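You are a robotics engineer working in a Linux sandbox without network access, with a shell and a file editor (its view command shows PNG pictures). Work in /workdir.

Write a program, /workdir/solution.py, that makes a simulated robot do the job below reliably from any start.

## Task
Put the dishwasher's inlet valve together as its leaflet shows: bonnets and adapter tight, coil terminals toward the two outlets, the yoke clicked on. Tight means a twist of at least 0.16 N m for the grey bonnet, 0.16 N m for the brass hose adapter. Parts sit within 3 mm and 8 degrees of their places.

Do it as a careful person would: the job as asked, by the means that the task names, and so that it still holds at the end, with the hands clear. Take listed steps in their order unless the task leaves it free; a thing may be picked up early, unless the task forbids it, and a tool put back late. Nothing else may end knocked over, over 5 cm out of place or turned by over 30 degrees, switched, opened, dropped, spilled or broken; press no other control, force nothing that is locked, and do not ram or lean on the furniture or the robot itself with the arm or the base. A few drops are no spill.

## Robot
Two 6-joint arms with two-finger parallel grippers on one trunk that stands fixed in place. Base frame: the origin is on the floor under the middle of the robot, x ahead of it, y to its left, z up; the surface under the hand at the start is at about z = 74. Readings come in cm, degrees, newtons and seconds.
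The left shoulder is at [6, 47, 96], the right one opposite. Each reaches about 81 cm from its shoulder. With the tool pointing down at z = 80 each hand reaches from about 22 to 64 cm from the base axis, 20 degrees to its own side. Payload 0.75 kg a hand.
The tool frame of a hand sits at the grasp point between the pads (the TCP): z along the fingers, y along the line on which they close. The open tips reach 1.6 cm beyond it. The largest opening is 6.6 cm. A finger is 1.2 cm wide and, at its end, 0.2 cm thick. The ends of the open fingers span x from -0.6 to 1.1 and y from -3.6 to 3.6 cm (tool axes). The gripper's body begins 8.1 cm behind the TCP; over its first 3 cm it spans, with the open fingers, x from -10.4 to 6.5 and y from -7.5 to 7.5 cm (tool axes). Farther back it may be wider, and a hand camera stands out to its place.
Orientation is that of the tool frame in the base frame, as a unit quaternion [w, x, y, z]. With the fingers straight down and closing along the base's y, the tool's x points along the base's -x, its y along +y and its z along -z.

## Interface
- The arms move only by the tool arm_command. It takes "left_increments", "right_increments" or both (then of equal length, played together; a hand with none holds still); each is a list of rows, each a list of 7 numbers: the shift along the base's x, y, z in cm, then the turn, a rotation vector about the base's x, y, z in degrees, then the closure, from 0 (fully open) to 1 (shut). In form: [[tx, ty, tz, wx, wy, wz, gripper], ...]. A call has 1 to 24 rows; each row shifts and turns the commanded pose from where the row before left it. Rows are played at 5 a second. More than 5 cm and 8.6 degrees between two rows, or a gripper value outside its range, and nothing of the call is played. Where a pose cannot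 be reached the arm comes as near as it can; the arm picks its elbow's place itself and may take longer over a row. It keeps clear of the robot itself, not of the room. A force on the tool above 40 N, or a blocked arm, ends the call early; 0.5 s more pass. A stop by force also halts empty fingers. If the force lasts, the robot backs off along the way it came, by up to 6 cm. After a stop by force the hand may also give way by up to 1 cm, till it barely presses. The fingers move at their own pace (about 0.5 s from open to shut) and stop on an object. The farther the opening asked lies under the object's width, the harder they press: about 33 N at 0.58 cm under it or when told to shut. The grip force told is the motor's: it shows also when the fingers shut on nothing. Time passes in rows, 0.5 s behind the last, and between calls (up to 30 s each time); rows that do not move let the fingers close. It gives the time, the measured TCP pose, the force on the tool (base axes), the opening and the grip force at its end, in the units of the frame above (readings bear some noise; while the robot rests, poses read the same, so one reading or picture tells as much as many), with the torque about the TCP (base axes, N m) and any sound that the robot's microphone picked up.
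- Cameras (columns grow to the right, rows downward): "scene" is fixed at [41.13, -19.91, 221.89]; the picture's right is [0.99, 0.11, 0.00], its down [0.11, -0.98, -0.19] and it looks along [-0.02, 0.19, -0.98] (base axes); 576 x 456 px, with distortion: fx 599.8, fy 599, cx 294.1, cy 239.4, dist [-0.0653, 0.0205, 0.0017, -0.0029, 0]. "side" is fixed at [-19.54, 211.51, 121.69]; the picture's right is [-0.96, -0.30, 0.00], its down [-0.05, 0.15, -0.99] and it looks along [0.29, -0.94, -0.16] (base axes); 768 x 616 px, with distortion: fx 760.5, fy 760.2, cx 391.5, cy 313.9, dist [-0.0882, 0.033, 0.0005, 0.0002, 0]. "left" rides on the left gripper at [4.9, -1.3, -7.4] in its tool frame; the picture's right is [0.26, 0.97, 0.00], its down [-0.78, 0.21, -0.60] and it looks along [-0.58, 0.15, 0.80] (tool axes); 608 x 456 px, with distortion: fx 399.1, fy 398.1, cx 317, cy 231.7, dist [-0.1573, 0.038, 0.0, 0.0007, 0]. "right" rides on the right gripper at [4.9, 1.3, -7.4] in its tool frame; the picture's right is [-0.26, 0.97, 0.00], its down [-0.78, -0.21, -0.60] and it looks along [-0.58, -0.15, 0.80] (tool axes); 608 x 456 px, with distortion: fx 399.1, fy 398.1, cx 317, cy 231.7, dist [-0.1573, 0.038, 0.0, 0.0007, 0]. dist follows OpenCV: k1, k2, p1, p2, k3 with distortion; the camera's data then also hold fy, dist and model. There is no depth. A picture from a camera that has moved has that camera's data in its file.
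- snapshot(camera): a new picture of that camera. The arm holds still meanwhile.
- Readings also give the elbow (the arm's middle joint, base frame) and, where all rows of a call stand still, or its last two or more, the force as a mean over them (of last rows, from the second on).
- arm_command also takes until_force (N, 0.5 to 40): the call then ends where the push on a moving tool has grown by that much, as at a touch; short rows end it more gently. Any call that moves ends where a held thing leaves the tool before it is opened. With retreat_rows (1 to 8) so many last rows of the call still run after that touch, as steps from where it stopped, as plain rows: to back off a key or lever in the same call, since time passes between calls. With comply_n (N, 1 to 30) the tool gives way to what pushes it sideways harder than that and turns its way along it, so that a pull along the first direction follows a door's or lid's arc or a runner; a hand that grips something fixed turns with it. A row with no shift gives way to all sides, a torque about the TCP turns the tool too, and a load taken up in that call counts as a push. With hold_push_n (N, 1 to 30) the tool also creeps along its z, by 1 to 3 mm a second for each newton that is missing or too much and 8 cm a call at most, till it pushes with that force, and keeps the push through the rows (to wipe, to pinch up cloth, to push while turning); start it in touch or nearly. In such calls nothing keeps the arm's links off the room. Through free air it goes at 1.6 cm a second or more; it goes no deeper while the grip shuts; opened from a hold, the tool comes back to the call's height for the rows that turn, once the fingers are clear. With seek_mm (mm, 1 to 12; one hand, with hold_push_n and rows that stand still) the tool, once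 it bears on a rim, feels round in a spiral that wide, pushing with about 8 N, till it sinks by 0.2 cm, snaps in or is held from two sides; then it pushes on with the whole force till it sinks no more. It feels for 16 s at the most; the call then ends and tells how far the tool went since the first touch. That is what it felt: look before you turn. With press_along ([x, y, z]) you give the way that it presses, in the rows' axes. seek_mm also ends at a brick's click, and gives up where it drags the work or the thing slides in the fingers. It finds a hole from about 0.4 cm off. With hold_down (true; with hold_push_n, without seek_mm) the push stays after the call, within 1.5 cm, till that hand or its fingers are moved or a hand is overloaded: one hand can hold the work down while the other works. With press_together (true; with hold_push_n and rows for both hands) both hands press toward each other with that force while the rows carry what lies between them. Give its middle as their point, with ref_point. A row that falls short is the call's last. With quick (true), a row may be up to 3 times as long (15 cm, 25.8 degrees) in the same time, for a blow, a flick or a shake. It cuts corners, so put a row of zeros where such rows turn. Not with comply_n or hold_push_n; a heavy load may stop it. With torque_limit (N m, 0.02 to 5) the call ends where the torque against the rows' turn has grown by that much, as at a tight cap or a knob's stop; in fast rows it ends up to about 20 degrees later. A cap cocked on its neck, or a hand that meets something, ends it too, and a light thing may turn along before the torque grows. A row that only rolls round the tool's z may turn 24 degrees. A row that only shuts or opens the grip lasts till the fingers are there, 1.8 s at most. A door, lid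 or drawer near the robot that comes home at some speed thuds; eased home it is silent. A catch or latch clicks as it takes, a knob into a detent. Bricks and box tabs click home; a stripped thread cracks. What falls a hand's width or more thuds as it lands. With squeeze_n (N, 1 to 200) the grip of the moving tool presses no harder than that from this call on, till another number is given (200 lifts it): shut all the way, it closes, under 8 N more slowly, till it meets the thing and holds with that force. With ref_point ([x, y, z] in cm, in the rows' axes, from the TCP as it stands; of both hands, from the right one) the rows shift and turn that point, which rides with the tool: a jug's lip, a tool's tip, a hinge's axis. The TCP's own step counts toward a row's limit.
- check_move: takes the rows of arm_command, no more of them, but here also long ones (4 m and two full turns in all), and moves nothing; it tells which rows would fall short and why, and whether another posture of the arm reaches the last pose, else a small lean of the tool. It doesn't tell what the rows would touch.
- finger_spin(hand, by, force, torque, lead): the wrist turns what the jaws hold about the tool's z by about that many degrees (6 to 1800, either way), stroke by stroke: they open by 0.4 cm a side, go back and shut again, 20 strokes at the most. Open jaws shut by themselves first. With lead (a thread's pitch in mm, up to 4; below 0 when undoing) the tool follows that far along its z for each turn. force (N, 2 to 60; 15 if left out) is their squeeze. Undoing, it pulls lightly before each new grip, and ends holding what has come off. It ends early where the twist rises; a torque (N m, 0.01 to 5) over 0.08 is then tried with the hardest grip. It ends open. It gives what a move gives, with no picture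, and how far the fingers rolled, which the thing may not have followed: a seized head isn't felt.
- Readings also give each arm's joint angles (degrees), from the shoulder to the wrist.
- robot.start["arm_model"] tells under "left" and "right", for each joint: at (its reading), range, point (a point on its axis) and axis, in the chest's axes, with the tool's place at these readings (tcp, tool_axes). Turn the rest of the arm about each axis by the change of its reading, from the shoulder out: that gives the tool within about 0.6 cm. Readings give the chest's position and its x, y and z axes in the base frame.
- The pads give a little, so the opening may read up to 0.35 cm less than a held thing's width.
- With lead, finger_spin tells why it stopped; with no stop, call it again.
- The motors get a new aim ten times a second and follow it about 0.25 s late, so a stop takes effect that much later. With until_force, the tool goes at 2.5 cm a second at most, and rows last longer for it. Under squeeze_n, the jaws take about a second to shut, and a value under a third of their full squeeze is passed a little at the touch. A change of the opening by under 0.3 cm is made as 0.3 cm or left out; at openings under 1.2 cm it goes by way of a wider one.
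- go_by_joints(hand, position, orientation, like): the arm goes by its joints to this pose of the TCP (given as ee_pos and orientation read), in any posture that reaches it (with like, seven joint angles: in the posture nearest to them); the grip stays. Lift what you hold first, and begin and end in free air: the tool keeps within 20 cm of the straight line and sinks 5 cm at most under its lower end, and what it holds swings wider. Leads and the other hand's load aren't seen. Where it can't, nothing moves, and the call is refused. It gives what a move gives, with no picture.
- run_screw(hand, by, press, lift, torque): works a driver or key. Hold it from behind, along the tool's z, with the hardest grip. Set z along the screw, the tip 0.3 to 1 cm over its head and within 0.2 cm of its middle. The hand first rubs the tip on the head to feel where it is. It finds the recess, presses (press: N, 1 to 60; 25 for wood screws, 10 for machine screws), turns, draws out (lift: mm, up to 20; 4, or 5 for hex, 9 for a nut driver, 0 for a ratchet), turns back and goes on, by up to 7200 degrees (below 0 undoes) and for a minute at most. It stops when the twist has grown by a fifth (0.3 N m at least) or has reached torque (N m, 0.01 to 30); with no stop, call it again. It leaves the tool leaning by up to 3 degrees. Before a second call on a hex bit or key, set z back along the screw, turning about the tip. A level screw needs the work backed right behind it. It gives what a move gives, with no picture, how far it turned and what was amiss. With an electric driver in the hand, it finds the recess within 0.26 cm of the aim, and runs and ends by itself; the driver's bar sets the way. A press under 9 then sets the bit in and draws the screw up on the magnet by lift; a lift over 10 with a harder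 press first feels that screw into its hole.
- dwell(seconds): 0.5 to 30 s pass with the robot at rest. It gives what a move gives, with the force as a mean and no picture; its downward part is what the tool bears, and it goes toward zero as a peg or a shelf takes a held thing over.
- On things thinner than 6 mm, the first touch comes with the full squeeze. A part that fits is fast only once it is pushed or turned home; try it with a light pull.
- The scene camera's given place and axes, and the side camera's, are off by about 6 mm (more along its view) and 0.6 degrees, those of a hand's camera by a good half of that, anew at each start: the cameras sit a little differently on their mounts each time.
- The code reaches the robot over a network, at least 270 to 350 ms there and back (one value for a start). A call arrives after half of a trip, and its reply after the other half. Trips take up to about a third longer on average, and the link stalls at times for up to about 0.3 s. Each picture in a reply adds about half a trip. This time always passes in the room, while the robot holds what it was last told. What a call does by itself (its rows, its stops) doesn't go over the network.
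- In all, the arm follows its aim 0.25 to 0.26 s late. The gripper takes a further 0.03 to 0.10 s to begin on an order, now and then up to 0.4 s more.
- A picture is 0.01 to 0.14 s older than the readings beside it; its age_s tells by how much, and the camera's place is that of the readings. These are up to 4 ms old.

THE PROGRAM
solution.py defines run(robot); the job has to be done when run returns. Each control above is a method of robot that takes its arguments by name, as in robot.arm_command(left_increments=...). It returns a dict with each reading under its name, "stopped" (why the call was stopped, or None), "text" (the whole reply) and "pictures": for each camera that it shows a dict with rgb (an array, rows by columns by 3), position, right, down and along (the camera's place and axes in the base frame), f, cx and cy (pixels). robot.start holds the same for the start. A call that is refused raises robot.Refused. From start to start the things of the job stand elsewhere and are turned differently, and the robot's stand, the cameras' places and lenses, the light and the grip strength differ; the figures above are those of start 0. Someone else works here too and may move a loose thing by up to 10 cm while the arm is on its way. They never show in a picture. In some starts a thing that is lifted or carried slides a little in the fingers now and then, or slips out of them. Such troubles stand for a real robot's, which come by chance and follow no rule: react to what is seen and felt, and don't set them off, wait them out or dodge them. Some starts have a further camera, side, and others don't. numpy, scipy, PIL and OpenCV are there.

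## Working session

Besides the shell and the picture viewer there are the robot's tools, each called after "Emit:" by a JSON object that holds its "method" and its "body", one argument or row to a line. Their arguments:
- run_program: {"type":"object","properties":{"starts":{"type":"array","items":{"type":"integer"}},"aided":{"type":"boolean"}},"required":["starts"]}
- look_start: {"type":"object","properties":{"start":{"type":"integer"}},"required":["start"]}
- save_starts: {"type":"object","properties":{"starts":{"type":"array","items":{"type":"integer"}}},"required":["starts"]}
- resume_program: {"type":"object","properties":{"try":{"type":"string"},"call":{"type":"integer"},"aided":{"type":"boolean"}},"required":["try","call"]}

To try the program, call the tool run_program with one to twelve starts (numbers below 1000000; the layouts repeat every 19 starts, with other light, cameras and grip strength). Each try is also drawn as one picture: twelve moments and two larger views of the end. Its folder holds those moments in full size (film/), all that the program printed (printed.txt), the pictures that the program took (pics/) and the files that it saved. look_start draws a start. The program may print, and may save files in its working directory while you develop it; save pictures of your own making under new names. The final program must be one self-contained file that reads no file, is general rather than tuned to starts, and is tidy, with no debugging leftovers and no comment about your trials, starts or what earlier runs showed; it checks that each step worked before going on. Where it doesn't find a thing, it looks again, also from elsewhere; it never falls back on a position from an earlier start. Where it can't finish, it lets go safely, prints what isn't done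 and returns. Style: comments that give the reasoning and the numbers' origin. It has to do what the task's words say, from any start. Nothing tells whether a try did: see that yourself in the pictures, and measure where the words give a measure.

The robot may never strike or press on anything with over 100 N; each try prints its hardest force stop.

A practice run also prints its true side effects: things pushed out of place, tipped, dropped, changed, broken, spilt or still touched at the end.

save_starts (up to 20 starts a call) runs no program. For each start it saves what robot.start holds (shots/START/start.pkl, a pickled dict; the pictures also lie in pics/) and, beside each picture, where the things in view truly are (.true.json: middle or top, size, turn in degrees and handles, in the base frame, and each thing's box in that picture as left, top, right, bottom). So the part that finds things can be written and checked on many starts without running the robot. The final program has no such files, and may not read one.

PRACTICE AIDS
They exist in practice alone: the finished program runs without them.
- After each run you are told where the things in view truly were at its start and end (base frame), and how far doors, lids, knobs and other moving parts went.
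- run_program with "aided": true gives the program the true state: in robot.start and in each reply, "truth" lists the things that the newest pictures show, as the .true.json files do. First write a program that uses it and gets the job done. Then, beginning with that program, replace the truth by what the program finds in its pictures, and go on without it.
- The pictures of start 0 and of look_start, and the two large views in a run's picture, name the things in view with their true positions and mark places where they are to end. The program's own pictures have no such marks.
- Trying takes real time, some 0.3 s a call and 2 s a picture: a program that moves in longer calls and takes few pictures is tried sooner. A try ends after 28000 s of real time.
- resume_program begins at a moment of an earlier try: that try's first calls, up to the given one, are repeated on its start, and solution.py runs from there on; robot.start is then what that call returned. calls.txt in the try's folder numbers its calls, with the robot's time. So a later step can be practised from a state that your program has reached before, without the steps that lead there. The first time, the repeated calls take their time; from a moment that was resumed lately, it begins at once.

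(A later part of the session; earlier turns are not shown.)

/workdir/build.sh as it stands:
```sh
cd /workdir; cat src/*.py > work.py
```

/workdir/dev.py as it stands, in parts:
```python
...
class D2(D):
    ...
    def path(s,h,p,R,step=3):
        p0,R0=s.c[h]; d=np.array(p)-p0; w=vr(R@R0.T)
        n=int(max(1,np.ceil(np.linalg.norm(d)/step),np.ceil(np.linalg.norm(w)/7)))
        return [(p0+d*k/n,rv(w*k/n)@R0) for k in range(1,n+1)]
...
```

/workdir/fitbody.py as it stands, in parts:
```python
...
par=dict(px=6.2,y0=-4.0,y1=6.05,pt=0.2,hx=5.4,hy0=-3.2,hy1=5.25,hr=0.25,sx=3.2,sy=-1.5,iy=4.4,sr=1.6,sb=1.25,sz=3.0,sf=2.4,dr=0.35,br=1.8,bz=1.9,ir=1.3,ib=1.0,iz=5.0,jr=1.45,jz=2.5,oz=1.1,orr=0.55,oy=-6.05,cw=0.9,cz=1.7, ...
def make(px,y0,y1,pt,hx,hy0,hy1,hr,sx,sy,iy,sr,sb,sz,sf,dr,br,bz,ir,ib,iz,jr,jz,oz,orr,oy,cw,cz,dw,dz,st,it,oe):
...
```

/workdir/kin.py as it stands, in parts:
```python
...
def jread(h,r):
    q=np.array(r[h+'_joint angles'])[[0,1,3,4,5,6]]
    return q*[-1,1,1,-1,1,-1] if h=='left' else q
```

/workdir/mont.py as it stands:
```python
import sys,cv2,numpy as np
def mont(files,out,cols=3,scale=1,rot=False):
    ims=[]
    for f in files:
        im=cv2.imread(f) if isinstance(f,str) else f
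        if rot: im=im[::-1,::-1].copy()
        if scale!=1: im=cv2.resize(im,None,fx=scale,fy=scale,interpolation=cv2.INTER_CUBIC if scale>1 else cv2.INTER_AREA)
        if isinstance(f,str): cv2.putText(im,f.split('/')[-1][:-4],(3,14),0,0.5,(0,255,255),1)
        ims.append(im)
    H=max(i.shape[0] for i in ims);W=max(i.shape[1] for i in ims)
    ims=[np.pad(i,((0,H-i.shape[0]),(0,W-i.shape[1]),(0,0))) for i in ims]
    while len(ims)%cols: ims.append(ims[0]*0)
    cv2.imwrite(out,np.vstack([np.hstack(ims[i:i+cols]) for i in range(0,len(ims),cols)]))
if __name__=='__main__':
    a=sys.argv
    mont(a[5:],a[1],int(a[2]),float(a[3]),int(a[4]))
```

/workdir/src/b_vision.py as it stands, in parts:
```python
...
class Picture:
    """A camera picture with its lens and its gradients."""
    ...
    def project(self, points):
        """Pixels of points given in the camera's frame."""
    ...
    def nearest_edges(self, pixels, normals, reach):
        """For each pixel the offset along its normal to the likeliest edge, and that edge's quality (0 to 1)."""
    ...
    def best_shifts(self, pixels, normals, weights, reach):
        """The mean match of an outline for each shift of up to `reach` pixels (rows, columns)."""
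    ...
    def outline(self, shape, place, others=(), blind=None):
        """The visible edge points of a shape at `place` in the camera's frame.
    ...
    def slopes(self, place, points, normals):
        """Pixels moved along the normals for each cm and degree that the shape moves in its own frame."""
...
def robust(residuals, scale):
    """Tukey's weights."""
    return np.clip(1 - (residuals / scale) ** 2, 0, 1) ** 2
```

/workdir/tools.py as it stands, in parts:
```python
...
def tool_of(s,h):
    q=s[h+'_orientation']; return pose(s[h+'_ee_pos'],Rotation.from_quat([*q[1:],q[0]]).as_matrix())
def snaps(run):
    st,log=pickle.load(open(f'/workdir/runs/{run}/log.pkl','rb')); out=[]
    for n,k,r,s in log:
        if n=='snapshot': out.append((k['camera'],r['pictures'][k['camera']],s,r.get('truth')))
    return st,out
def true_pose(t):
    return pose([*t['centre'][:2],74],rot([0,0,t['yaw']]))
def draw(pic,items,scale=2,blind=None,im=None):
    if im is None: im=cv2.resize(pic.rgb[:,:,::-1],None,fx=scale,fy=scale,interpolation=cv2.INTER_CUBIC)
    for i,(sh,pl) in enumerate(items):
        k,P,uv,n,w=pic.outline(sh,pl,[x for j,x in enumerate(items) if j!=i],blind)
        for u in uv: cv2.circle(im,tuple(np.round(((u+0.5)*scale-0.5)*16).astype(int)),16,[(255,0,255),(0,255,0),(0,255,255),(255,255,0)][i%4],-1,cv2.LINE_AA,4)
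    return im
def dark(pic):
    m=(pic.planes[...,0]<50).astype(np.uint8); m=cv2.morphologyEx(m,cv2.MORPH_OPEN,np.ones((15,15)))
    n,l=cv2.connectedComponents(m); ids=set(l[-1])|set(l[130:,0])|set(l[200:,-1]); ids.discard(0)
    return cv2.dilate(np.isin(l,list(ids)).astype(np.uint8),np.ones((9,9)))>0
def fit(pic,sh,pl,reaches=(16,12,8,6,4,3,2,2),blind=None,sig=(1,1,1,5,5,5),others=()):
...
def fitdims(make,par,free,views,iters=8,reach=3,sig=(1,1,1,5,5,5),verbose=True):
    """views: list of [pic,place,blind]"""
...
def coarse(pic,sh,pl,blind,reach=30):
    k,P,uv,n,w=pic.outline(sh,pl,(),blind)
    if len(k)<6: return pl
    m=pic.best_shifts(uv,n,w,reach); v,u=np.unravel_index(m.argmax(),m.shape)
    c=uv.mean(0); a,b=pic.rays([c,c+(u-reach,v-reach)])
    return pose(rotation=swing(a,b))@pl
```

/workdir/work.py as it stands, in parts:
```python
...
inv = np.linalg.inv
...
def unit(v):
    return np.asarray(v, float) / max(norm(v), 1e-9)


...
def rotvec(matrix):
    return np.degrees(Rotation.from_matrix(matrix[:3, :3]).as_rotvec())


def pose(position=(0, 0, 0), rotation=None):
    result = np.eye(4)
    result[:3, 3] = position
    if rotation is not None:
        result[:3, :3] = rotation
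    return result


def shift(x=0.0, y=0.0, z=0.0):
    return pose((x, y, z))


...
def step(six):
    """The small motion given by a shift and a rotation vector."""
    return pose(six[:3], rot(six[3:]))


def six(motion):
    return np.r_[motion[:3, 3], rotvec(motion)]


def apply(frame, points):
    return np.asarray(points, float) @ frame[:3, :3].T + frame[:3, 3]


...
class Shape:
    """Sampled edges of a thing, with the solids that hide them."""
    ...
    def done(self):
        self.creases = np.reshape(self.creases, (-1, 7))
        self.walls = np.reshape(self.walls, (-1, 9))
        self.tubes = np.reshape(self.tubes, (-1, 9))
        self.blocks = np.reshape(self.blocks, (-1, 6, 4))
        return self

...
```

View /workdir/v/a.png

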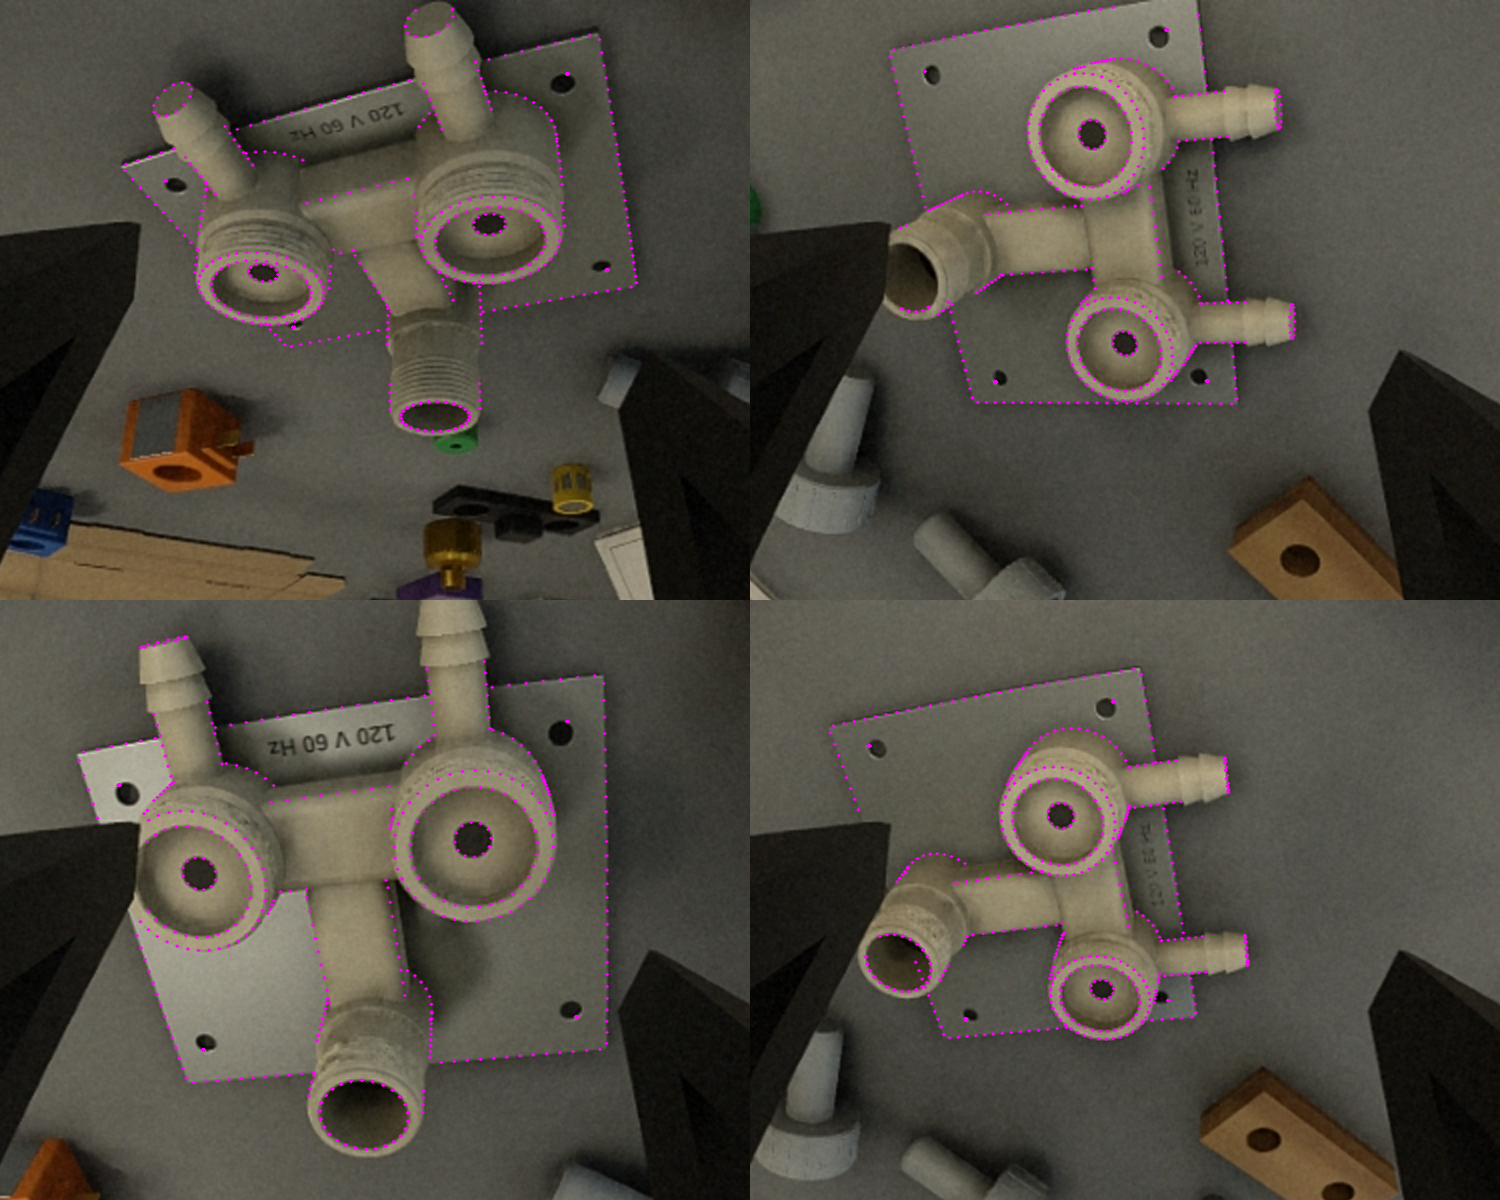

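```bash
cd /workdir; cat > /tmp/a.py <<'E'
import sys; sys.path.insert(0,'/workdir')
from fitbody import *
par.update(pickle.load(open('body.par','rb')))
for k in ('y0','y1','hy0','hy1','sy','iy','oy'): par[k]+=1.5
for k in ('pt','sz','sf','iz','oz','cz','dz'): par[k]+=0.17
par.update(hr=0.25,hx=5.2,hy0=-1.6,hy1=6.4,ir=1.25,sx=3.0,iz=5.0,bz=2.2,jz=2.5)
V=[];R=[]
for run in ('005_start17','005_start16'):
    st,S=snaps(run); B=true_pose([t for t in st['truth'] if 'body' in t['name']][0])@shift(0,-1.35)
    for h,d,s,_ in S:
        if s[h+'_gripper_width']<6: continue
        pic=Picture(d); bl=dark(pic); sh=make(**par); pl=inv(pic.given)@B
        pl=coarse(pic,sh,pl,bl,40); pic.maps=None; pl,sc,n=fit(pic,sh,pl,(8,6,5,4,3,2),bl)
        if n>200 and sc>.55: V.append([pic,pl,bl,run,h,s,B])
print(len(V))
fitdims(make,par,[k for k in par if k not in('sx','sy','iz','bz','jz')],V,5,2)
pickle.dump(par,open('body.par','wb'))
pickle.dump([(v[3],v[4],v[5],v[0].given,v[1],v[6]) for v in V],open('calib.pkl','wb'))
for v in V[::3]:
    pic,pl,bl,run,h,s,B=v; T=tool_of(s,h); Ct=B@inv(pl); Tt=Ct@inv(pic.given)@T
    print(run[-2:],h[0],np.array(s[h+'_joint angles']).round(0),'world',Tt[:3,3]-T[:3,3],rotvec(Tt@inv(T)),'tool',six(inv(T)@Tt))
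E
python3 /tmp/a.py
```

```text
86
px=6.187(0.002) y0=-2.592(0.002) y1=7.384(0.003) pt=0.298(0.004) hx=5.202(0.002) hy0=-1.401(0.002) hy1=6.530(0.006) hr=0.267(0.002) iy=5.400(0.002) sr=1.603(0.001) sb=1.280(0.001) sz=3.400(0.003) sf=2.829(0.003) dr=0.380(0.001) br=1.792(0.001) ir=1.252(0.001) ib=1.011(0.001) jr=1.440(0.002) oz=1.237(0.005) orr=0.592(0.001) oy=-4.711(0.002) cw=1.064(0.003) cz=1.874(0.008) dw=0.975(0.003) dz=1.859(0.007) st=1.724(0.002) it=1.328(0.002) oe=0.494(0.004) score 0.8
17 l [51. 27.  0. 80.  0. 74. 51.] world [0.35 0.13 0.19] [ 1.98 -1.06  1.22] tool [-0.35  0.13 -0.19 -1.98 -1.05 -1.23]
17 l [56. 22.  0. 94.  8. 46. 72.] world [0.18 0.1  0.01] [ 1.73 -0.41  0.79] tool [-0.2   0.02 -0.02 -1.45 -1.22 -0.43]
17 l [58. 34.  0. 70. -4. 77.  9.] world [ 0.32 -0.01  0.24] [ 1.41 -1.35  1.39] tool [-0.22  0.25 -0.22 -1.95  0.3  -1.35]
17 l [ 51.  37.   0.  65.  -4.  76. -69.] world [0.09 0.02 0.18] [ 1.48 -0.57  1.48] tool [ 0.08  0.08 -0.17  0.35  1.64 -1.37]
17 l [ 56.  41.   0.  63.  -4.  77. -23.] world [ 0.23 -0.05  0.22] [ 1.32 -1.05  1.38] tool [-0.08  0.23 -0.21 -1.22  1.19 -1.36]
17 l [ 43.  54.   0.  35.  10.  97. -84.] world [-0.07  0.1   0.1 ] [ 2.21 -0.17  1.73] tool [ 0.02 -0.13 -0.08  0.89  1.61 -2.12]
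17 l [ 62.  21.   0.  99. -26.  47. -34.] world [ 0.18 -0.19  0.28] [ 0.46 -0.83  0.94] tool [-0.1   0.34 -0.16 -0.55  1.07 -0.6 ]
17 l [ 53.  38.   0.  63.   7.  68. 135.] world [ 0.16  0.25 -0.02] [ 2.48 -0.33  1.17] tool [-0.26 -0.14 -0.03  0.31 -2.54 -1.04]
17 l [62. 37.  0. 76. -9. 58. 88.] world [0.35 0.08 0.22] [ 1.56 -1.21  1.28] tool [-0.38 -0.09 -0.15 -1.16 -1.87 -0.84]
17 l [56. 23.  0. 95.  7. 39. 88.] world [ 0.11  0.08 -0.04] [ 1.73 -0.29  0.77] tool [-0.14  0.01  0.02 -1.16 -1.49 -0.32]
17 r [ 56.  23.   0.  95. -11.  43. -62.] world [ 0.11 -0.4   0.33] [-0.07  0.23  0.97] tool [ 0.39  0.01 -0.36 -0.23 -0.42 -0.88]
17 r [ 67.  27.   0.  84.  -9.  52. 108.] world [-0.    0.23  0.6 ] [-0.2   0.28  0.91] tool [ 0.11  0.36 -0.52  0.29  0.39 -0.84]
17 r [ 55.  49.   0.  44.  -2.  91. -32.] world [-0.15 -0.33  0.53] [0.04 0.3  0.93] tool [ 0.38  0.14 -0.5  -0.22 -0.02 -0.95]
17 r [  37.   29.    0.   95.   41.   40. -140.] world [ 0.17 -0.22  0.15] [0.21 0.17 1.45] tool [ 0.21 -0.01 -0.24 -0.29 -0.94 -1.1 ]
17 r [ 59.  21.   0.  99. -25.  37. -77.] world [ 0.33 -0.39  0.39] [-0.07  0.21  0.85] tool [ 0.57  0.05 -0.28  0.09 -0.49 -0.72]
17 r [47. 40.  0. 66. 19. 79.  8.] world [-0.19 -0.09  0.56] [0.08 0.23 1.13] tool [ 0.28  0.19 -0.49 -0.06  0.48 -1.06]
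17 r [ 61.  15.   0. 110. -11.  33.  19.] world [-0.19 -0.14  0.32] [-0.1   0.22  1.06] tool [ 0.09  0.04 -0.38 -0.51  0.2  -0.94]
17 r [58. 35.  0. 74. -4. 65. -1.] world [-0.24 -0.19  0.48] [-0.09  0.28  0.97] tool [ 0.23  0.08 -0.52 -0.3   0.14 -0.96]
17 r [ 56.  28.   0.  80.  -8.  62. -63.] world [ 0.11 -0.43  0.4 ] [0.02 0.29 0.95] tool [ 0.44  0.04 -0.4  -0.2  -0.37 -0.9 ]
17 r [ 59.  68.   0.  14. -13. 105. -84.] world [ 0.05 -0.43  0.6 ] [0.17 0.44 0.74] tool [ 0.43  0.35 -0.49  0.03 -0.38 -0.79]
16 l [ 53.  20.   0.  93.  -5.  73. -69.] world [ 0.09 -1.17 -0.86] [ 1.55 -4.11 -5.94] tool [-1.01  0.79  0.69 -3.21  3.99  5.33]
16 l [ 68.  -2.   0. 131. -34.  40. -20.] world [-0.39 -2.36 -0.29] [ 1.27 -3.76 -7.44] tool [-2.35  0.41  0.34 -3.51 -0.85  7.62]
16 l [ 67.  14.   0. 114. -12.  44.  95.] world [ 0.47 -1.2  -0.51] [ 0.77 -4.52 -7.02] tool [ 0.07 -1.2   0.69  1.96 -3.42  7.4 ]
16 r [ 68.  32.   0.  79. -10.  50. -64.] world [-0.09  0.06 -0.55] [-2.28 -1.09  6.73] tool [-0.11  0.22  0.5  -0.9  -0.24 -7.13]
16 r [ 71.  31.   0.  82. -22.  44. -82.] world [-0.05 -0.19 -0.74] [-3.31 -1.5   6.16] tool [-0.2   0.47  0.57 -0.79 -0.45 -7.09]
16 r [  62.   35.    0.   87.   23.   25. -158.] world [-0.06 -0.23 -0.64] [-1.07 -3.35  5.85] tool [-0.33  0.46  0.38  0.07 -0.69 -6.79]
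16 r [74. 41.  0. 63. -3. 64. 74.] world [ 0.74 -0.21 -0.46] [-1.45 -0.6   7.19] tool [-0.68 -0.32  0.49  0.66  0.82 -7.28]
16 r [ 74.  35.   0.  86. -36.  32. -89.] world [ 0.22 -0.42 -0.82] [-3.85 -2.35  5.41] tool [-0.25  0.7   0.59 -0.78 -0.45 -6.98]
16 r [ 57.  37.   0.  71.  19.  67. -32.] world [ 0.09  0.43 -0.15] [ 1.45 -1.02  7.1 ] tool [-0.39 -0.07  0.24 -0.87  0.08 -7.26]
```

```bash
cd /workdir; cat > /tmp/a.py <<'E'
import sys; sys.path.insert(0,'/workdir')
from tools import *; from kin import fk,ik,jread
from scipy.optimize import least_squares
C=pickle.load(open('calib.pkl','rb'))
def grav(h,q):
    # lever arms (m) for shoulder, elbow, forearm roll, wrist pitch
    from kin import Rz,Ry,SH
    R0=Rz(q[0]); e=R0@Ry(q[1]+11.227)[:,2]*30.585; R1=R0@Ry(q[1]+q[2]); w=e+R1[:,2]*30; R2=R1@Rz(q[3]); R3=R2@Ry(q[4]); c=w+R3[:,2]*8
    ms=[(0.8,e*.6),(0.9,(e+w)/2),(0.9,c)]
    tq=lambda o,ax,m:sum(np.cross(p-o,[0,0,-mm*9.81])@ax for mm,p in m)/100
    return np.array([0,tq(0*e,R0[:,1],ms),tq(e,R0[:,1],ms[1:]),tq(w,R1[:,2],ms[2:]),tq(w,R2[:,1],ms[2:]),0])
for run in ('005_start17','005_start16'):
  st,log=pickle.load(open(f'runs/{run}/log.pkl','rb'))
  for h in ('left','right'):
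    D=[c for c in C if c[0]==run and c[1]==h]
    Q=[];M=[];G=[];SG=[]
    ts=[r['t'] for n,k,r,s in log if 't' in r]; qs=[jread(h,r) for n,k,r,s in log if 't' in r]
    for _,_,s,given,pl,B in D:
        T=tool_of(s,h); q=ik(h,T[:3,3],T[:3,:3]); Q.append(q); M.append((B@inv(pl),inv(T)@given)); G.append(grav(h,q))
        i=ts.index(s['t']); SG.append(np.sign(qs[i]-qs[i-1]))
    G=np.array(G);G-=G.mean(0)
    for name,use in (('offs+cam+world',[1,1,1,0,0]),('+grav',[1,1,1,1,0]),('+backlash',[1,1,1,1,1])):
        def res(x,full=False):
            x=x.reshape(5,6)*np.array(use)[:,None]; out=[]
            for q,(Ct,he),g,sg in zip(Q,M,G,SG):
                p,R=fk(h,q+x[0]+x[3]*g+x[4]*sg); Tp=step(x[2]*[1,1,1,0,0,1])@pose(p,R)
                e=inv(Tp)@Ct@inv(he@step(x[1]))
                out.append(six(e))
            out=np.array(out)
            if full: return out
            return np.r_[(out/[.05,.05,.05,.15,.15,.15]).ravel(),x[0]/5,x[1]/[.3,.3,.3,.35,.35,.35],x[2]/[2,2,2,1,1,.4],x[3],x[4]]
        o=least_squares(res,np.zeros(30),loss='soft_l1'); x=o.x.reshape(5,6)
        print(run,h,len(D),name,'rms',np.sqrt((res(o.x,True)**2).mean(0)).round(3))
        if use[4]: print(x)
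E
python3 /tmp/a.py
```

```text
005_start17 left 29 offs+cam+world rms [0.02 0.02 0.03 0.04 0.07 0.05]
005_start17 left 29 +grav rms [0.02 0.02 0.03 0.04 0.06 0.05]
005_start17 left 29 +backlash rms [0.02 0.02 0.03 0.04 0.06 0.05]
[[-0.25 -0.05 -0.11  1.84  1.29 -2.  ]
 [-0.05  0.09  0.03 -0.39 -0.08 -0.07]
 [ 0.08 -0.41  0.   -0.    0.   -0.01]
 [-0.    0.02 -0.05  0.34  0.14 -0.  ]
 [ 0.01 -0.01 -0.    0.01 -0.   -0.01]]
005_start17 right 29 offs+cam+world rms [0.07 0.07 0.05 0.07 0.13 0.07]
005_start17 right 29 +grav rms [0.06 0.07 0.05 0.08 0.11 0.07]
005_start17 right 29 +backlash rms [0.06 0.07 0.05 0.08 0.11 0.07]
[[ 0.92 -0.16 -0.22  0.17  0.59 -0.08]
 [ 0.17 -0.25 -0.24 -0.03  0.03 -0.03]
 [ 0.88 -0.51  0.19  0.    0.    0.03]
 [ 0.    0.   -0.16  0.42 -0.06 -0.  ]
 [ 0.02 -0.   -0.02 -0.01 -0.    0.01]]
005_start16 left 11 offs+cam+world rms [0.03 0.04 0.03 0.07 0.03 0.05]
005_start16 left 11 +grav rms [0.03 0.04 0.03 0.07 0.03 0.05]
005_start16 left 11 +backlash rms [0.03 0.04 0.03 0.06 0.03 0.05]
[[-0.79  0.14  0.03  5.17 -1.73  2.88]
 [-0.04  0.12  0.76 -0.16 -0.06 -0.03]
 [-0.97 -0.88 -0.32 -0.   -0.    0.02]
 [ 0.    0.   -0.02  0.12 -0.07 -0.  ]
 [ 0.    0.01 -0.01 -0.01 -0.    0.01]]
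005_start16 right 17 offs+cam+world rms [0.04 0.03 0.03 0.05 0.08 0.02]
005_start16 right 17 +grav rms [0.03 0.03 0.03 0.05 0.07 0.03]
005_start16 right 17 +backlash rms [0.03 0.03 0.03 0.05 0.07 0.03]
[[-0.3   0.32 -0.09  0.92  0.55 -7.9 ]
 [ 0.14  0.14  0.65 -0.03 -0.09 -0.11]
 [ 0.24 -0.14  0.24  0.   -0.    0.01]
 [ 0.   -0.02  0.13 -0.25  0.19  0.  ]
 [-0.   -0.    0.   -0.   -0.01 -0.01]]
```

```bash
cd /workdir
cat > fitfing.py <<'E'
from tools import *
from scipy.optimize import least_squares
NOM={h:pose((4.9,-s*1.3,-7.4)) for h,s in (('left',1),('right',-1))}
sets=[]
def add(h,L):
    d,s,w=L[0]; sets.append([inv(tool_of(s,h))@Picture(d).given,[(Picture(d),w) for d,s,w in L],h])
for run in ('005_start17','005_start16'):
    st,S=snaps(run)
    for h in ('left','right'):
        L=[x for x in S if x[0]==h][:4]; add(h,[(d,s,6.6*(1-g)) for (_,d,s,_),g in zip(L,(.25,.5,.75,0))]); print([s[h+'_gripper_width'] for _,d,s,_ in L])
st,S=snaps('003_start0'); add('left',[(d,s,6.6*(1-g)) for (_,d,s,_),g in zip(S[:5],(0,.2,.4,.6,.8))])
for i in range(16):
    st=pickle.load(open(f'shots/{i}/start.pkl','rb'))
    for h in ('left','right'): add(h,[(st['pictures'][h],st,6.6)])
for h in NOM: print(h,np.mean([s[0] for s in sets if s[2]==h],0).round(4))
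def make(p,w):
    xa,xb,zt,y0,t,a1,a2,c=p; s=Shape(0.1); 
    for k in (-1,1):
        y=k*(w/2+y0); P=np.array([xa,y+k*t,zt]); D=np.array([a1,k*a2,-1]); Q=np.array([xb,y,zt]); E=np.array([-c,0,-1])
        for u in np.linspace(.15,2.2,14): s.creases.append(np.r_[P+u*D,unit(D),1])
        for u in np.linspace(.15,3.5,14): s.creases.append(np.r_[Q+u*E,unit(E),1])
        if w>2:
            for u in np.linspace(.2,.8,8): s.creases.append(np.r_[xb+u*(xa-xb),y,zt,X,1])
    return s.done()
if __name__=='__main__':
    p=np.array([.6,-.6,1.6,0,.2,.25,.4,.25]); offs=np.zeros((len(sets),6))
    mont([draw(s[1][0][0],[(make(p,s[1][0][1]),inv(s[0]))],1) for s in sets[:9]],'v/a.png',3)
E
python3 fitfing.py
```

```text
[4.99, 3.31, 1.71, 6.61]
[4.99, 3.31, 1.71, 6.55]
[5.0, 3.3, 1.7, 6.56]
[5.0, 3.3, 1.7, 6.6]
left [[ 0.26 -0.78 -0.58  4.87]
 [ 0.97  0.21  0.15 -1.28]
 [-0.   -0.6   0.8  -7.38]
 [ 0.    0.    0.    1.  ]]
right [[-0.26 -0.78 -0.58  4.86]
 [ 0.97 -0.21 -0.15  1.29]
 [-0.   -0.6   0.8  -7.31]
 [ 0.    0.    0.    1.  ]]
```

View /workdir/v/a.png

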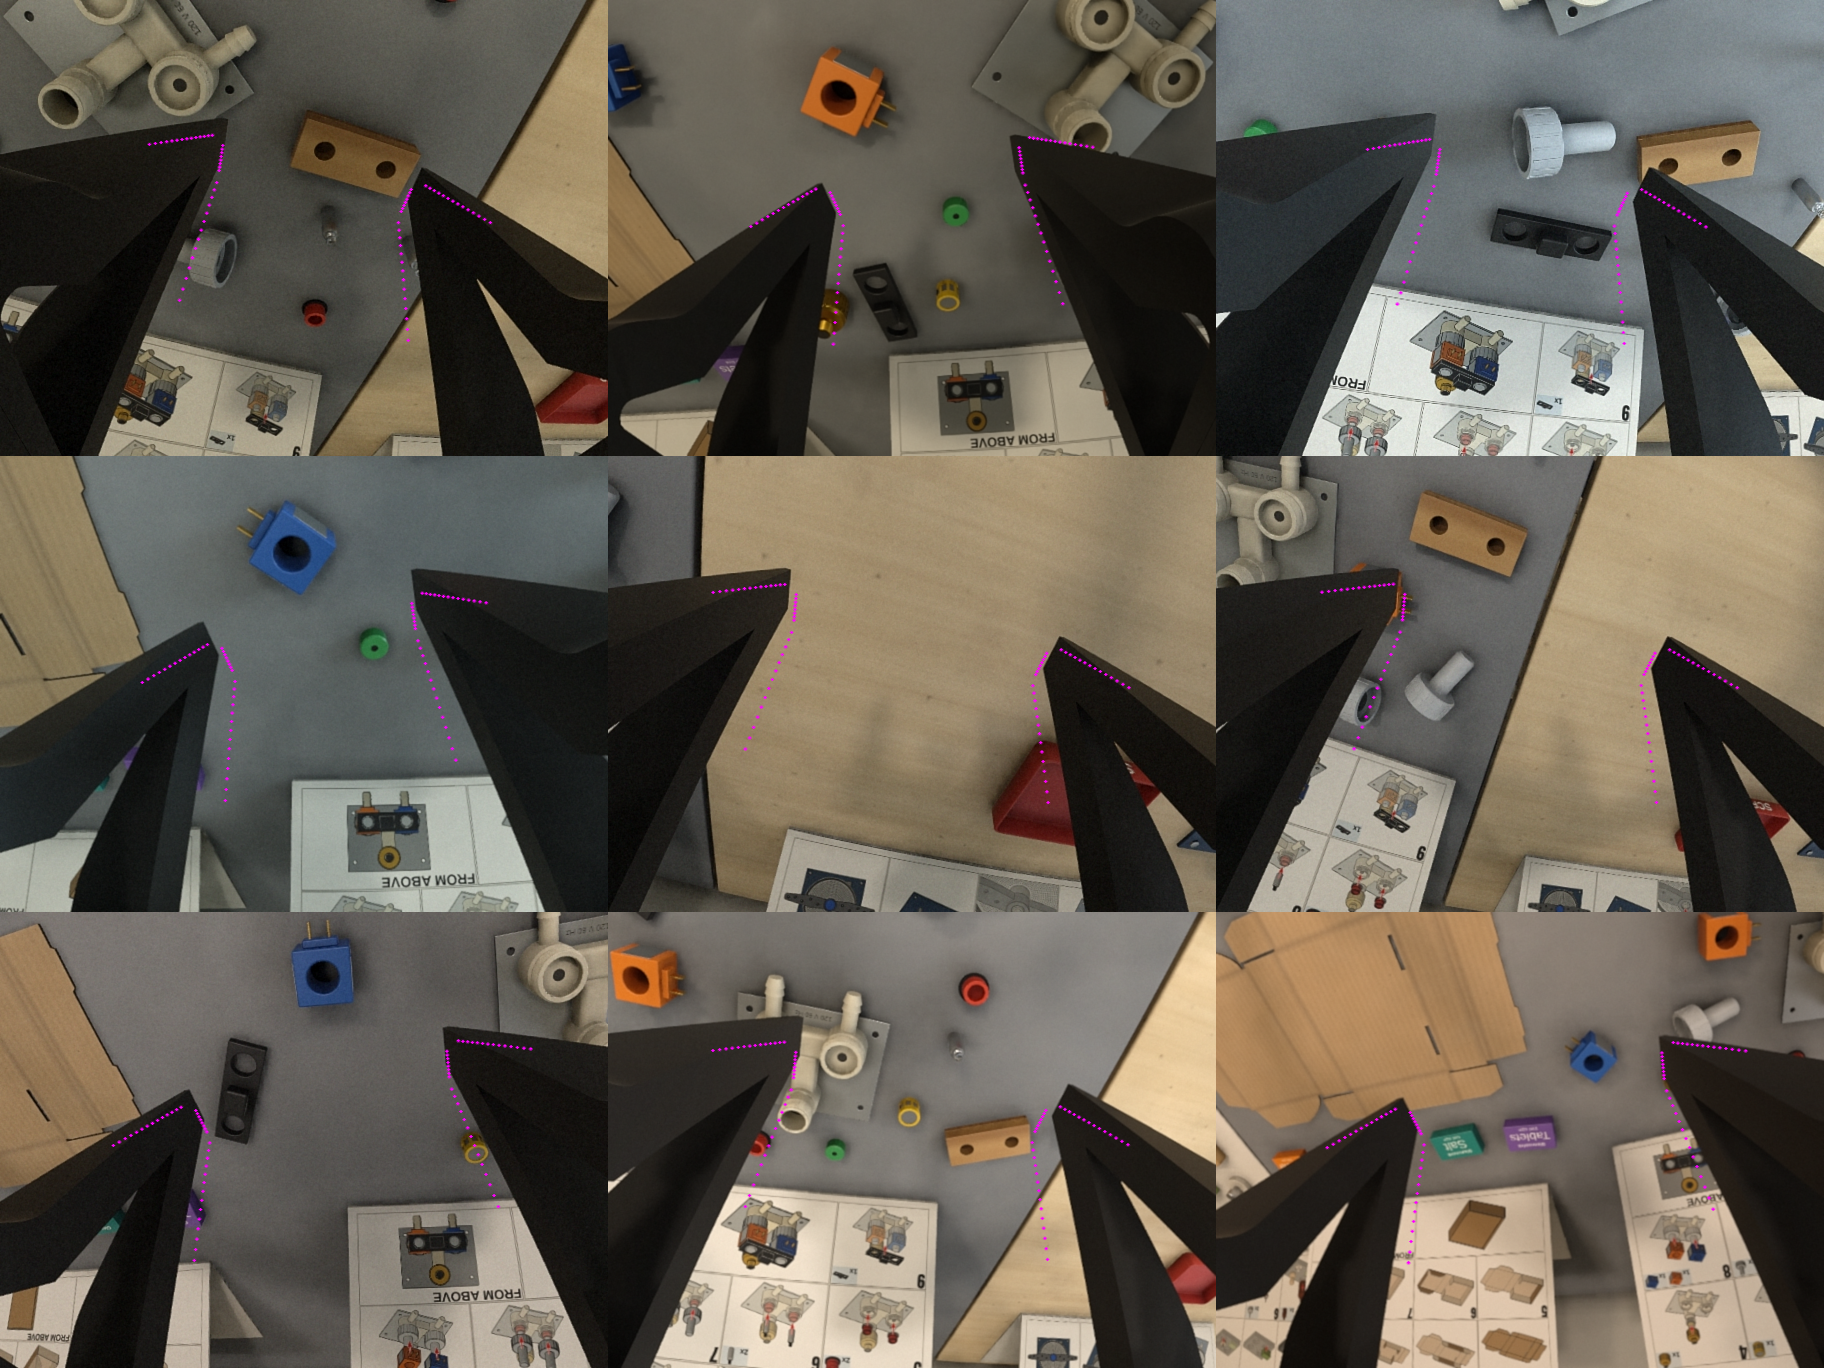

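```bash
cd /workdir; cat > /tmp/a.py <<'E'
import sys; sys.path.insert(0,'/workdir')
from fitfing import *
p=np.array([.85,-.35,1.6,0,.2,.25,.4,.05]); offs=np.zeros((len(sets),6))
sig=np.array([.3,.3,.3,.35,.35,.35])
def meas(i,p,off,reach):
    he,L,h=sets[i]; pl=inv(he)@step(off); out=[]
    for pic,w in L:
        sh=make(p,w); k,P,uv,n,ww=pic.outline(sh,pl); e,q=pic.nearest_edges(uv,n,reach); J=pic.slopes(pl,P,n)
        K=np.stack([np.sum((pic.project(apply(pl,make(p+.001*d,w).creases[k,:3]))-uv)*n,1)*1000 for d in np.eye(8)],1)
        out.append((e,q,J,K))
    return [np.concatenate(x) for x in zip(*out)]
for i,(he,L,h) in enumerate(sets):
    pic,w=L[0]; pl=inv(he); k,P,uv,n,ww=pic.outline(make(p,w),pl); m=pic.best_shifts(uv,n,ww,30); v,u=np.unravel_index(m.argmax(),m.shape); pic.maps=None
    offs[i,:3]=pl[:3,:3].T@np.array([u-30,v-30,0])*9.5/399
for reach in (20,14,10,8,6,4,3,2,2):
    H=np.eye(8)*1.; H[2,2]=1e9; g=np.zeros(8); keep=[]; rs=[]
    for i in range(len(sets)):
        e,q,J,K=meas(i,p,offs[i],reach); W=q*robust(e,reach*1.2)*4/max(1,reach*reach/9)
        A=J.T@(J*W[:,None])+np.diag(sig**-2);B=J.T@(K*W[:,None]); b=J.T@(W*e)-offs[i]/sig**2
        H+=K.T@(K*W[:,None])-B.T@np.linalg.solve(A,B); g+=K.T@(W*e)-B.T@np.linalg.solve(A,b); keep.append((A,B,b)); rs.append(np.sqrt((W*e*e).sum()/W.sum()))
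    x=np.linalg.solve(H,g); p+=x
    for i,(A,B,b) in enumerate(keep): offs[i]+=np.linalg.solve(A,b-B@x)
    print(reach,p.round(3).tolist(),np.median(rs))
print(np.sqrt(np.diag(inv(H))).round(3).tolist());print(offs[:7],offs.std(0),offs.mean(0)); print(np.array(rs)); print(np.sqrt(np.diag(inv(keep[0][0]))))
print([ (s[0][:3,3]).round(2).tolist() for s in sets[:10]])
mont([draw(s[1][0][0],[(make(p,s[1][0][1]),inv(s[0])@step(o))],2)[150:700,200:1050] for s,o in zip(sets[:4],offs)],'v/a.png',2)
E
python3 /tmp/a.py | tail -24
```

```text
 [ 0.97 -0.21 -0.15  1.29]
 [-0.   -0.6   0.8  -7.31]
 [ 0.    0.    0.    1.  ]]
20 [0.827, -0.313, 1.6, 0.104, -0.118, 0.22, 0.371, 0.145] 3.9697377735714166
14 [0.812, -0.297, 1.6, 0.119, -0.099, 0.225, 0.367, 0.161] 1.197481722844225
10 [0.804, -0.313, 1.6, 0.129, -0.113, 0.227, 0.358, 0.161] 0.721968078571883
8 [0.798, -0.319, 1.6, 0.131, -0.109, 0.228, 0.352, 0.16] 0.589185429180301
6 [0.787, -0.32, 1.6, 0.13, -0.075, 0.232, 0.339, 0.16] 0.5062153078767594
4 [0.77, -0.321, 1.6, 0.129, -0.025, 0.238, 0.32, 0.161] 0.4185963355476639
3 [0.76, -0.325, 1.6, 0.13, 0.001, 0.24, 0.315, 0.161] 0.3164923273614783
2 [0.762, -0.323, 1.6, 0.13, 0.005, 0.237, 0.321, 0.162] 0.24916959091912433
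2 [0.762, -0.323, 1.6, 0.13, 0.008, 0.236, 0.324, 0.162] 0.23327489028287504
[0.049, 0.049, 0.0, 0.002, 0.01, 0.002, 0.007, 0.001]
[[ 0.1   0.04  0.53 -1.32  0.01 -0.21]
 [-0.32 -0.18  0.7   1.46 -0.67  0.19]
 [ 0.61 -0.07 -0.25 -1.2  -0.03 -0.42]
 [ 0.47  0.02  0.02  1.09 -0.15  0.45]
 [ 0.24 -0.09 -0.   -1.21 -0.42 -0.04]
 [ 0.23 -0.12 -0.02 -1.37  0.23 -0.2 ]
 [ 0.    0.02  0.61  1.48  0.16  0.69]] [0.33 0.19 0.38 1.55 0.36 0.47] [-0.    0.02  0.44 -0.04  0.01  0.03]
[0.51 0.55 0.54 0.5  0.51 0.26 0.23 0.22 0.24 0.21 0.25 0.2  0.23 0.25 0.19 0.27 0.2  0.21 0.21 0.2  0.19 0.26 0.17 0.23 0.21 0.25 0.29 0.47 0.31 0.22 0.19 0.23 0.23
 0.31 0.21 0.26 0.2 ]
[0.   0.   0.01 0.06 0.09 0.05]
[[4.84, -1.27, -7.4], [4.86, 1.31, -7.33], [4.93, -1.33, -7.39], [4.85, 1.28, -7.3], [4.86, -1.22, -7.37], [4.87, -1.25, -7.36], [4.86, 1.25, -7.32], [4.9, -1.23, -7.37], [4.86, 1.28, -7.28], [4.93, -1.31, -7.39]]
```

View /workdir/v/a.png

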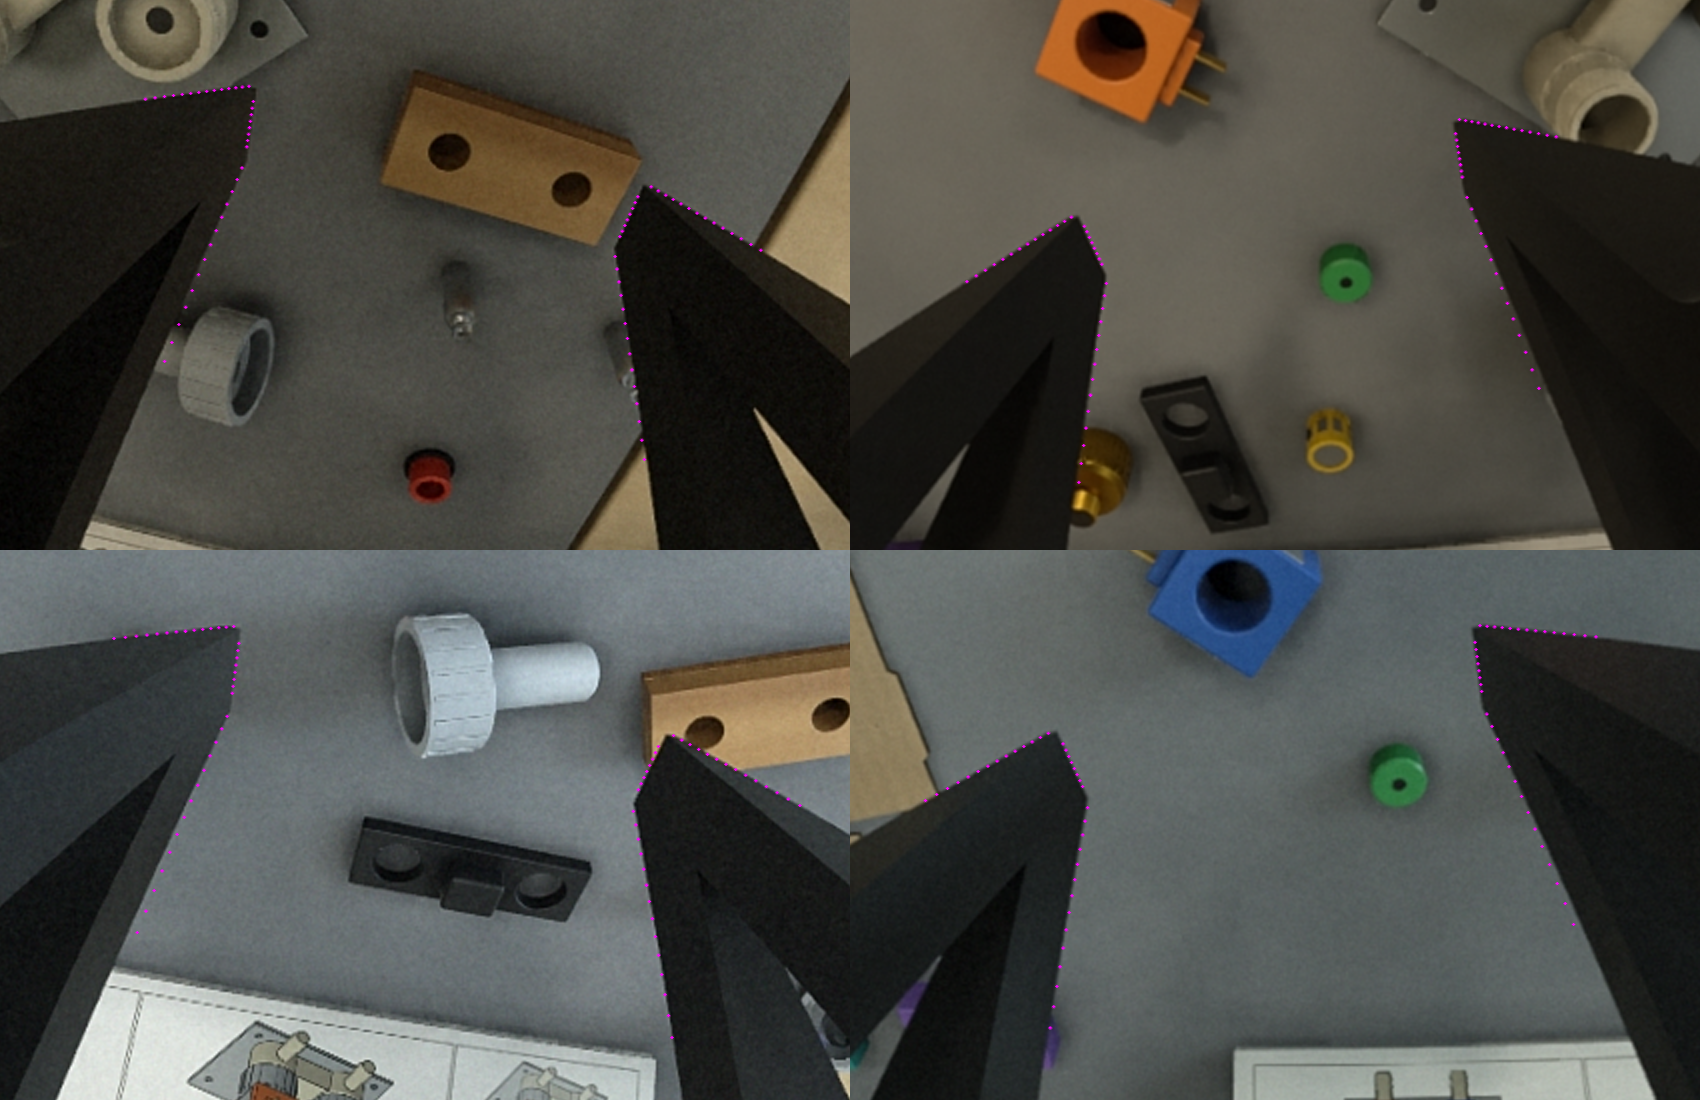

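```bash
cd /workdir; python3 - <<'E'
s=open('fitfing.py').read()
s=s.replace("xa,xb,zt,y0,t,a1,a2,c=p","xa,xb,zt,y0,t,a1,a2,c,cy,cy0,cx0=p").replace("Q=np.array([xb,y,zt]); E=np.array([-c,0,-1])","Q=np.array([xb+cx0,y+k*cy0,zt]); E=np.array([-c,k*cy,-1])")
open('fitfing.py','w').write(s)
s=open('/tmp/a.py').read()
s=s.replace("p=np.array([.85,-.35,1.6,0,.2,.25,.4,.05])","p=np.array([.76,-.32,1.9,0.1,.1,.24,.33,.16,0.02,0,0])").replace("np.eye(8)*1.; H[2,2]=1e9; g=np.zeros(8)","np.eye(11)*1.; H[10,10]=1e9; g=np.zeros(11)").replace("np.eye(8)","np.eye(11)").replace("(20,14,10,8,6,4,3,2,2)","(20,14,10,8,6,4,4,3,3,2,2,2,2)")
open('/tmp/a.py','w').write(s)
E
python3 /tmp/a.py | tail -17
```

```text
3 [0.859, -0.118, 1.679, 0.011, 0.219, 0.204, 0.426, 0.362, 0.101, -0.005, 0.0] 0.14974933754007838
2 [0.857, -0.12, 1.685, 0.013, 0.215, 0.204, 0.425, 0.362, 0.101, -0.006, 0.0] 0.13507245446073807
2 [0.856, -0.121, 1.688, 0.014, 0.214, 0.204, 0.425, 0.362, 0.101, -0.006, 0.0] 0.14255973838790026
2 [0.856, -0.121, 1.689, 0.015, 0.214, 0.204, 0.425, 0.362, 0.101, -0.006, 0.0] 0.14424698501547928
2 [0.856, -0.121, 1.689, 0.015, 0.213, 0.204, 0.425, 0.362, 0.101, -0.006, 0.0] 0.1437074557649729
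[0.049, 0.049, 0.05, 0.002, 0.01, 0.002, 0.006, 0.003, 0.001, 0.002, 0.0]
[[ 0.09  0.05  0.08 -0.02  0.39  0.17]
 [-0.32 -0.19  0.23  0.    0.   -0.27]
 [ 0.6  -0.07 -0.67 -0.17  0.22 -0.17]
 [ 0.47  0.   -0.41 -0.22 -0.03  0.07]
 [ 0.23 -0.07 -0.44  0.18 -0.1   0.45]
 [ 0.23 -0.09 -0.44  0.19  0.    0.37]
 [ 0.   -0.01  0.17 -0.02  0.17  0.14]] [0.33 0.19 0.37 0.21 0.23 0.24] [-0.    0.02  0.    0.01  0.01  0.05]
[0.39 0.49 0.53 0.42 0.55 0.15 0.15 0.18 0.14 0.15 0.11 0.12 0.08 0.12 0.13 0.16 0.12 0.17 0.08 0.1  0.09 0.12 0.09 0.16 0.1  0.14 0.08 0.52 0.15 0.15 0.09 0.13 0.11
 0.21 0.1  0.17 0.16]
[0.   0.   0.01 0.05 0.08 0.04]
[[4.84, -1.27, -7.4], [4.86, 1.31, -7.33], [4.93, -1.33, -7.39], [4.85, 1.28, -7.3], [4.86, -1.22, -7.37], [4.87, -1.25, -7.36], [4.86, 1.25, -7.32], [4.9, -1.23, -7.37], [4.86, 1.28, -7.28], [4.93, -1.31, -7.39]]
```

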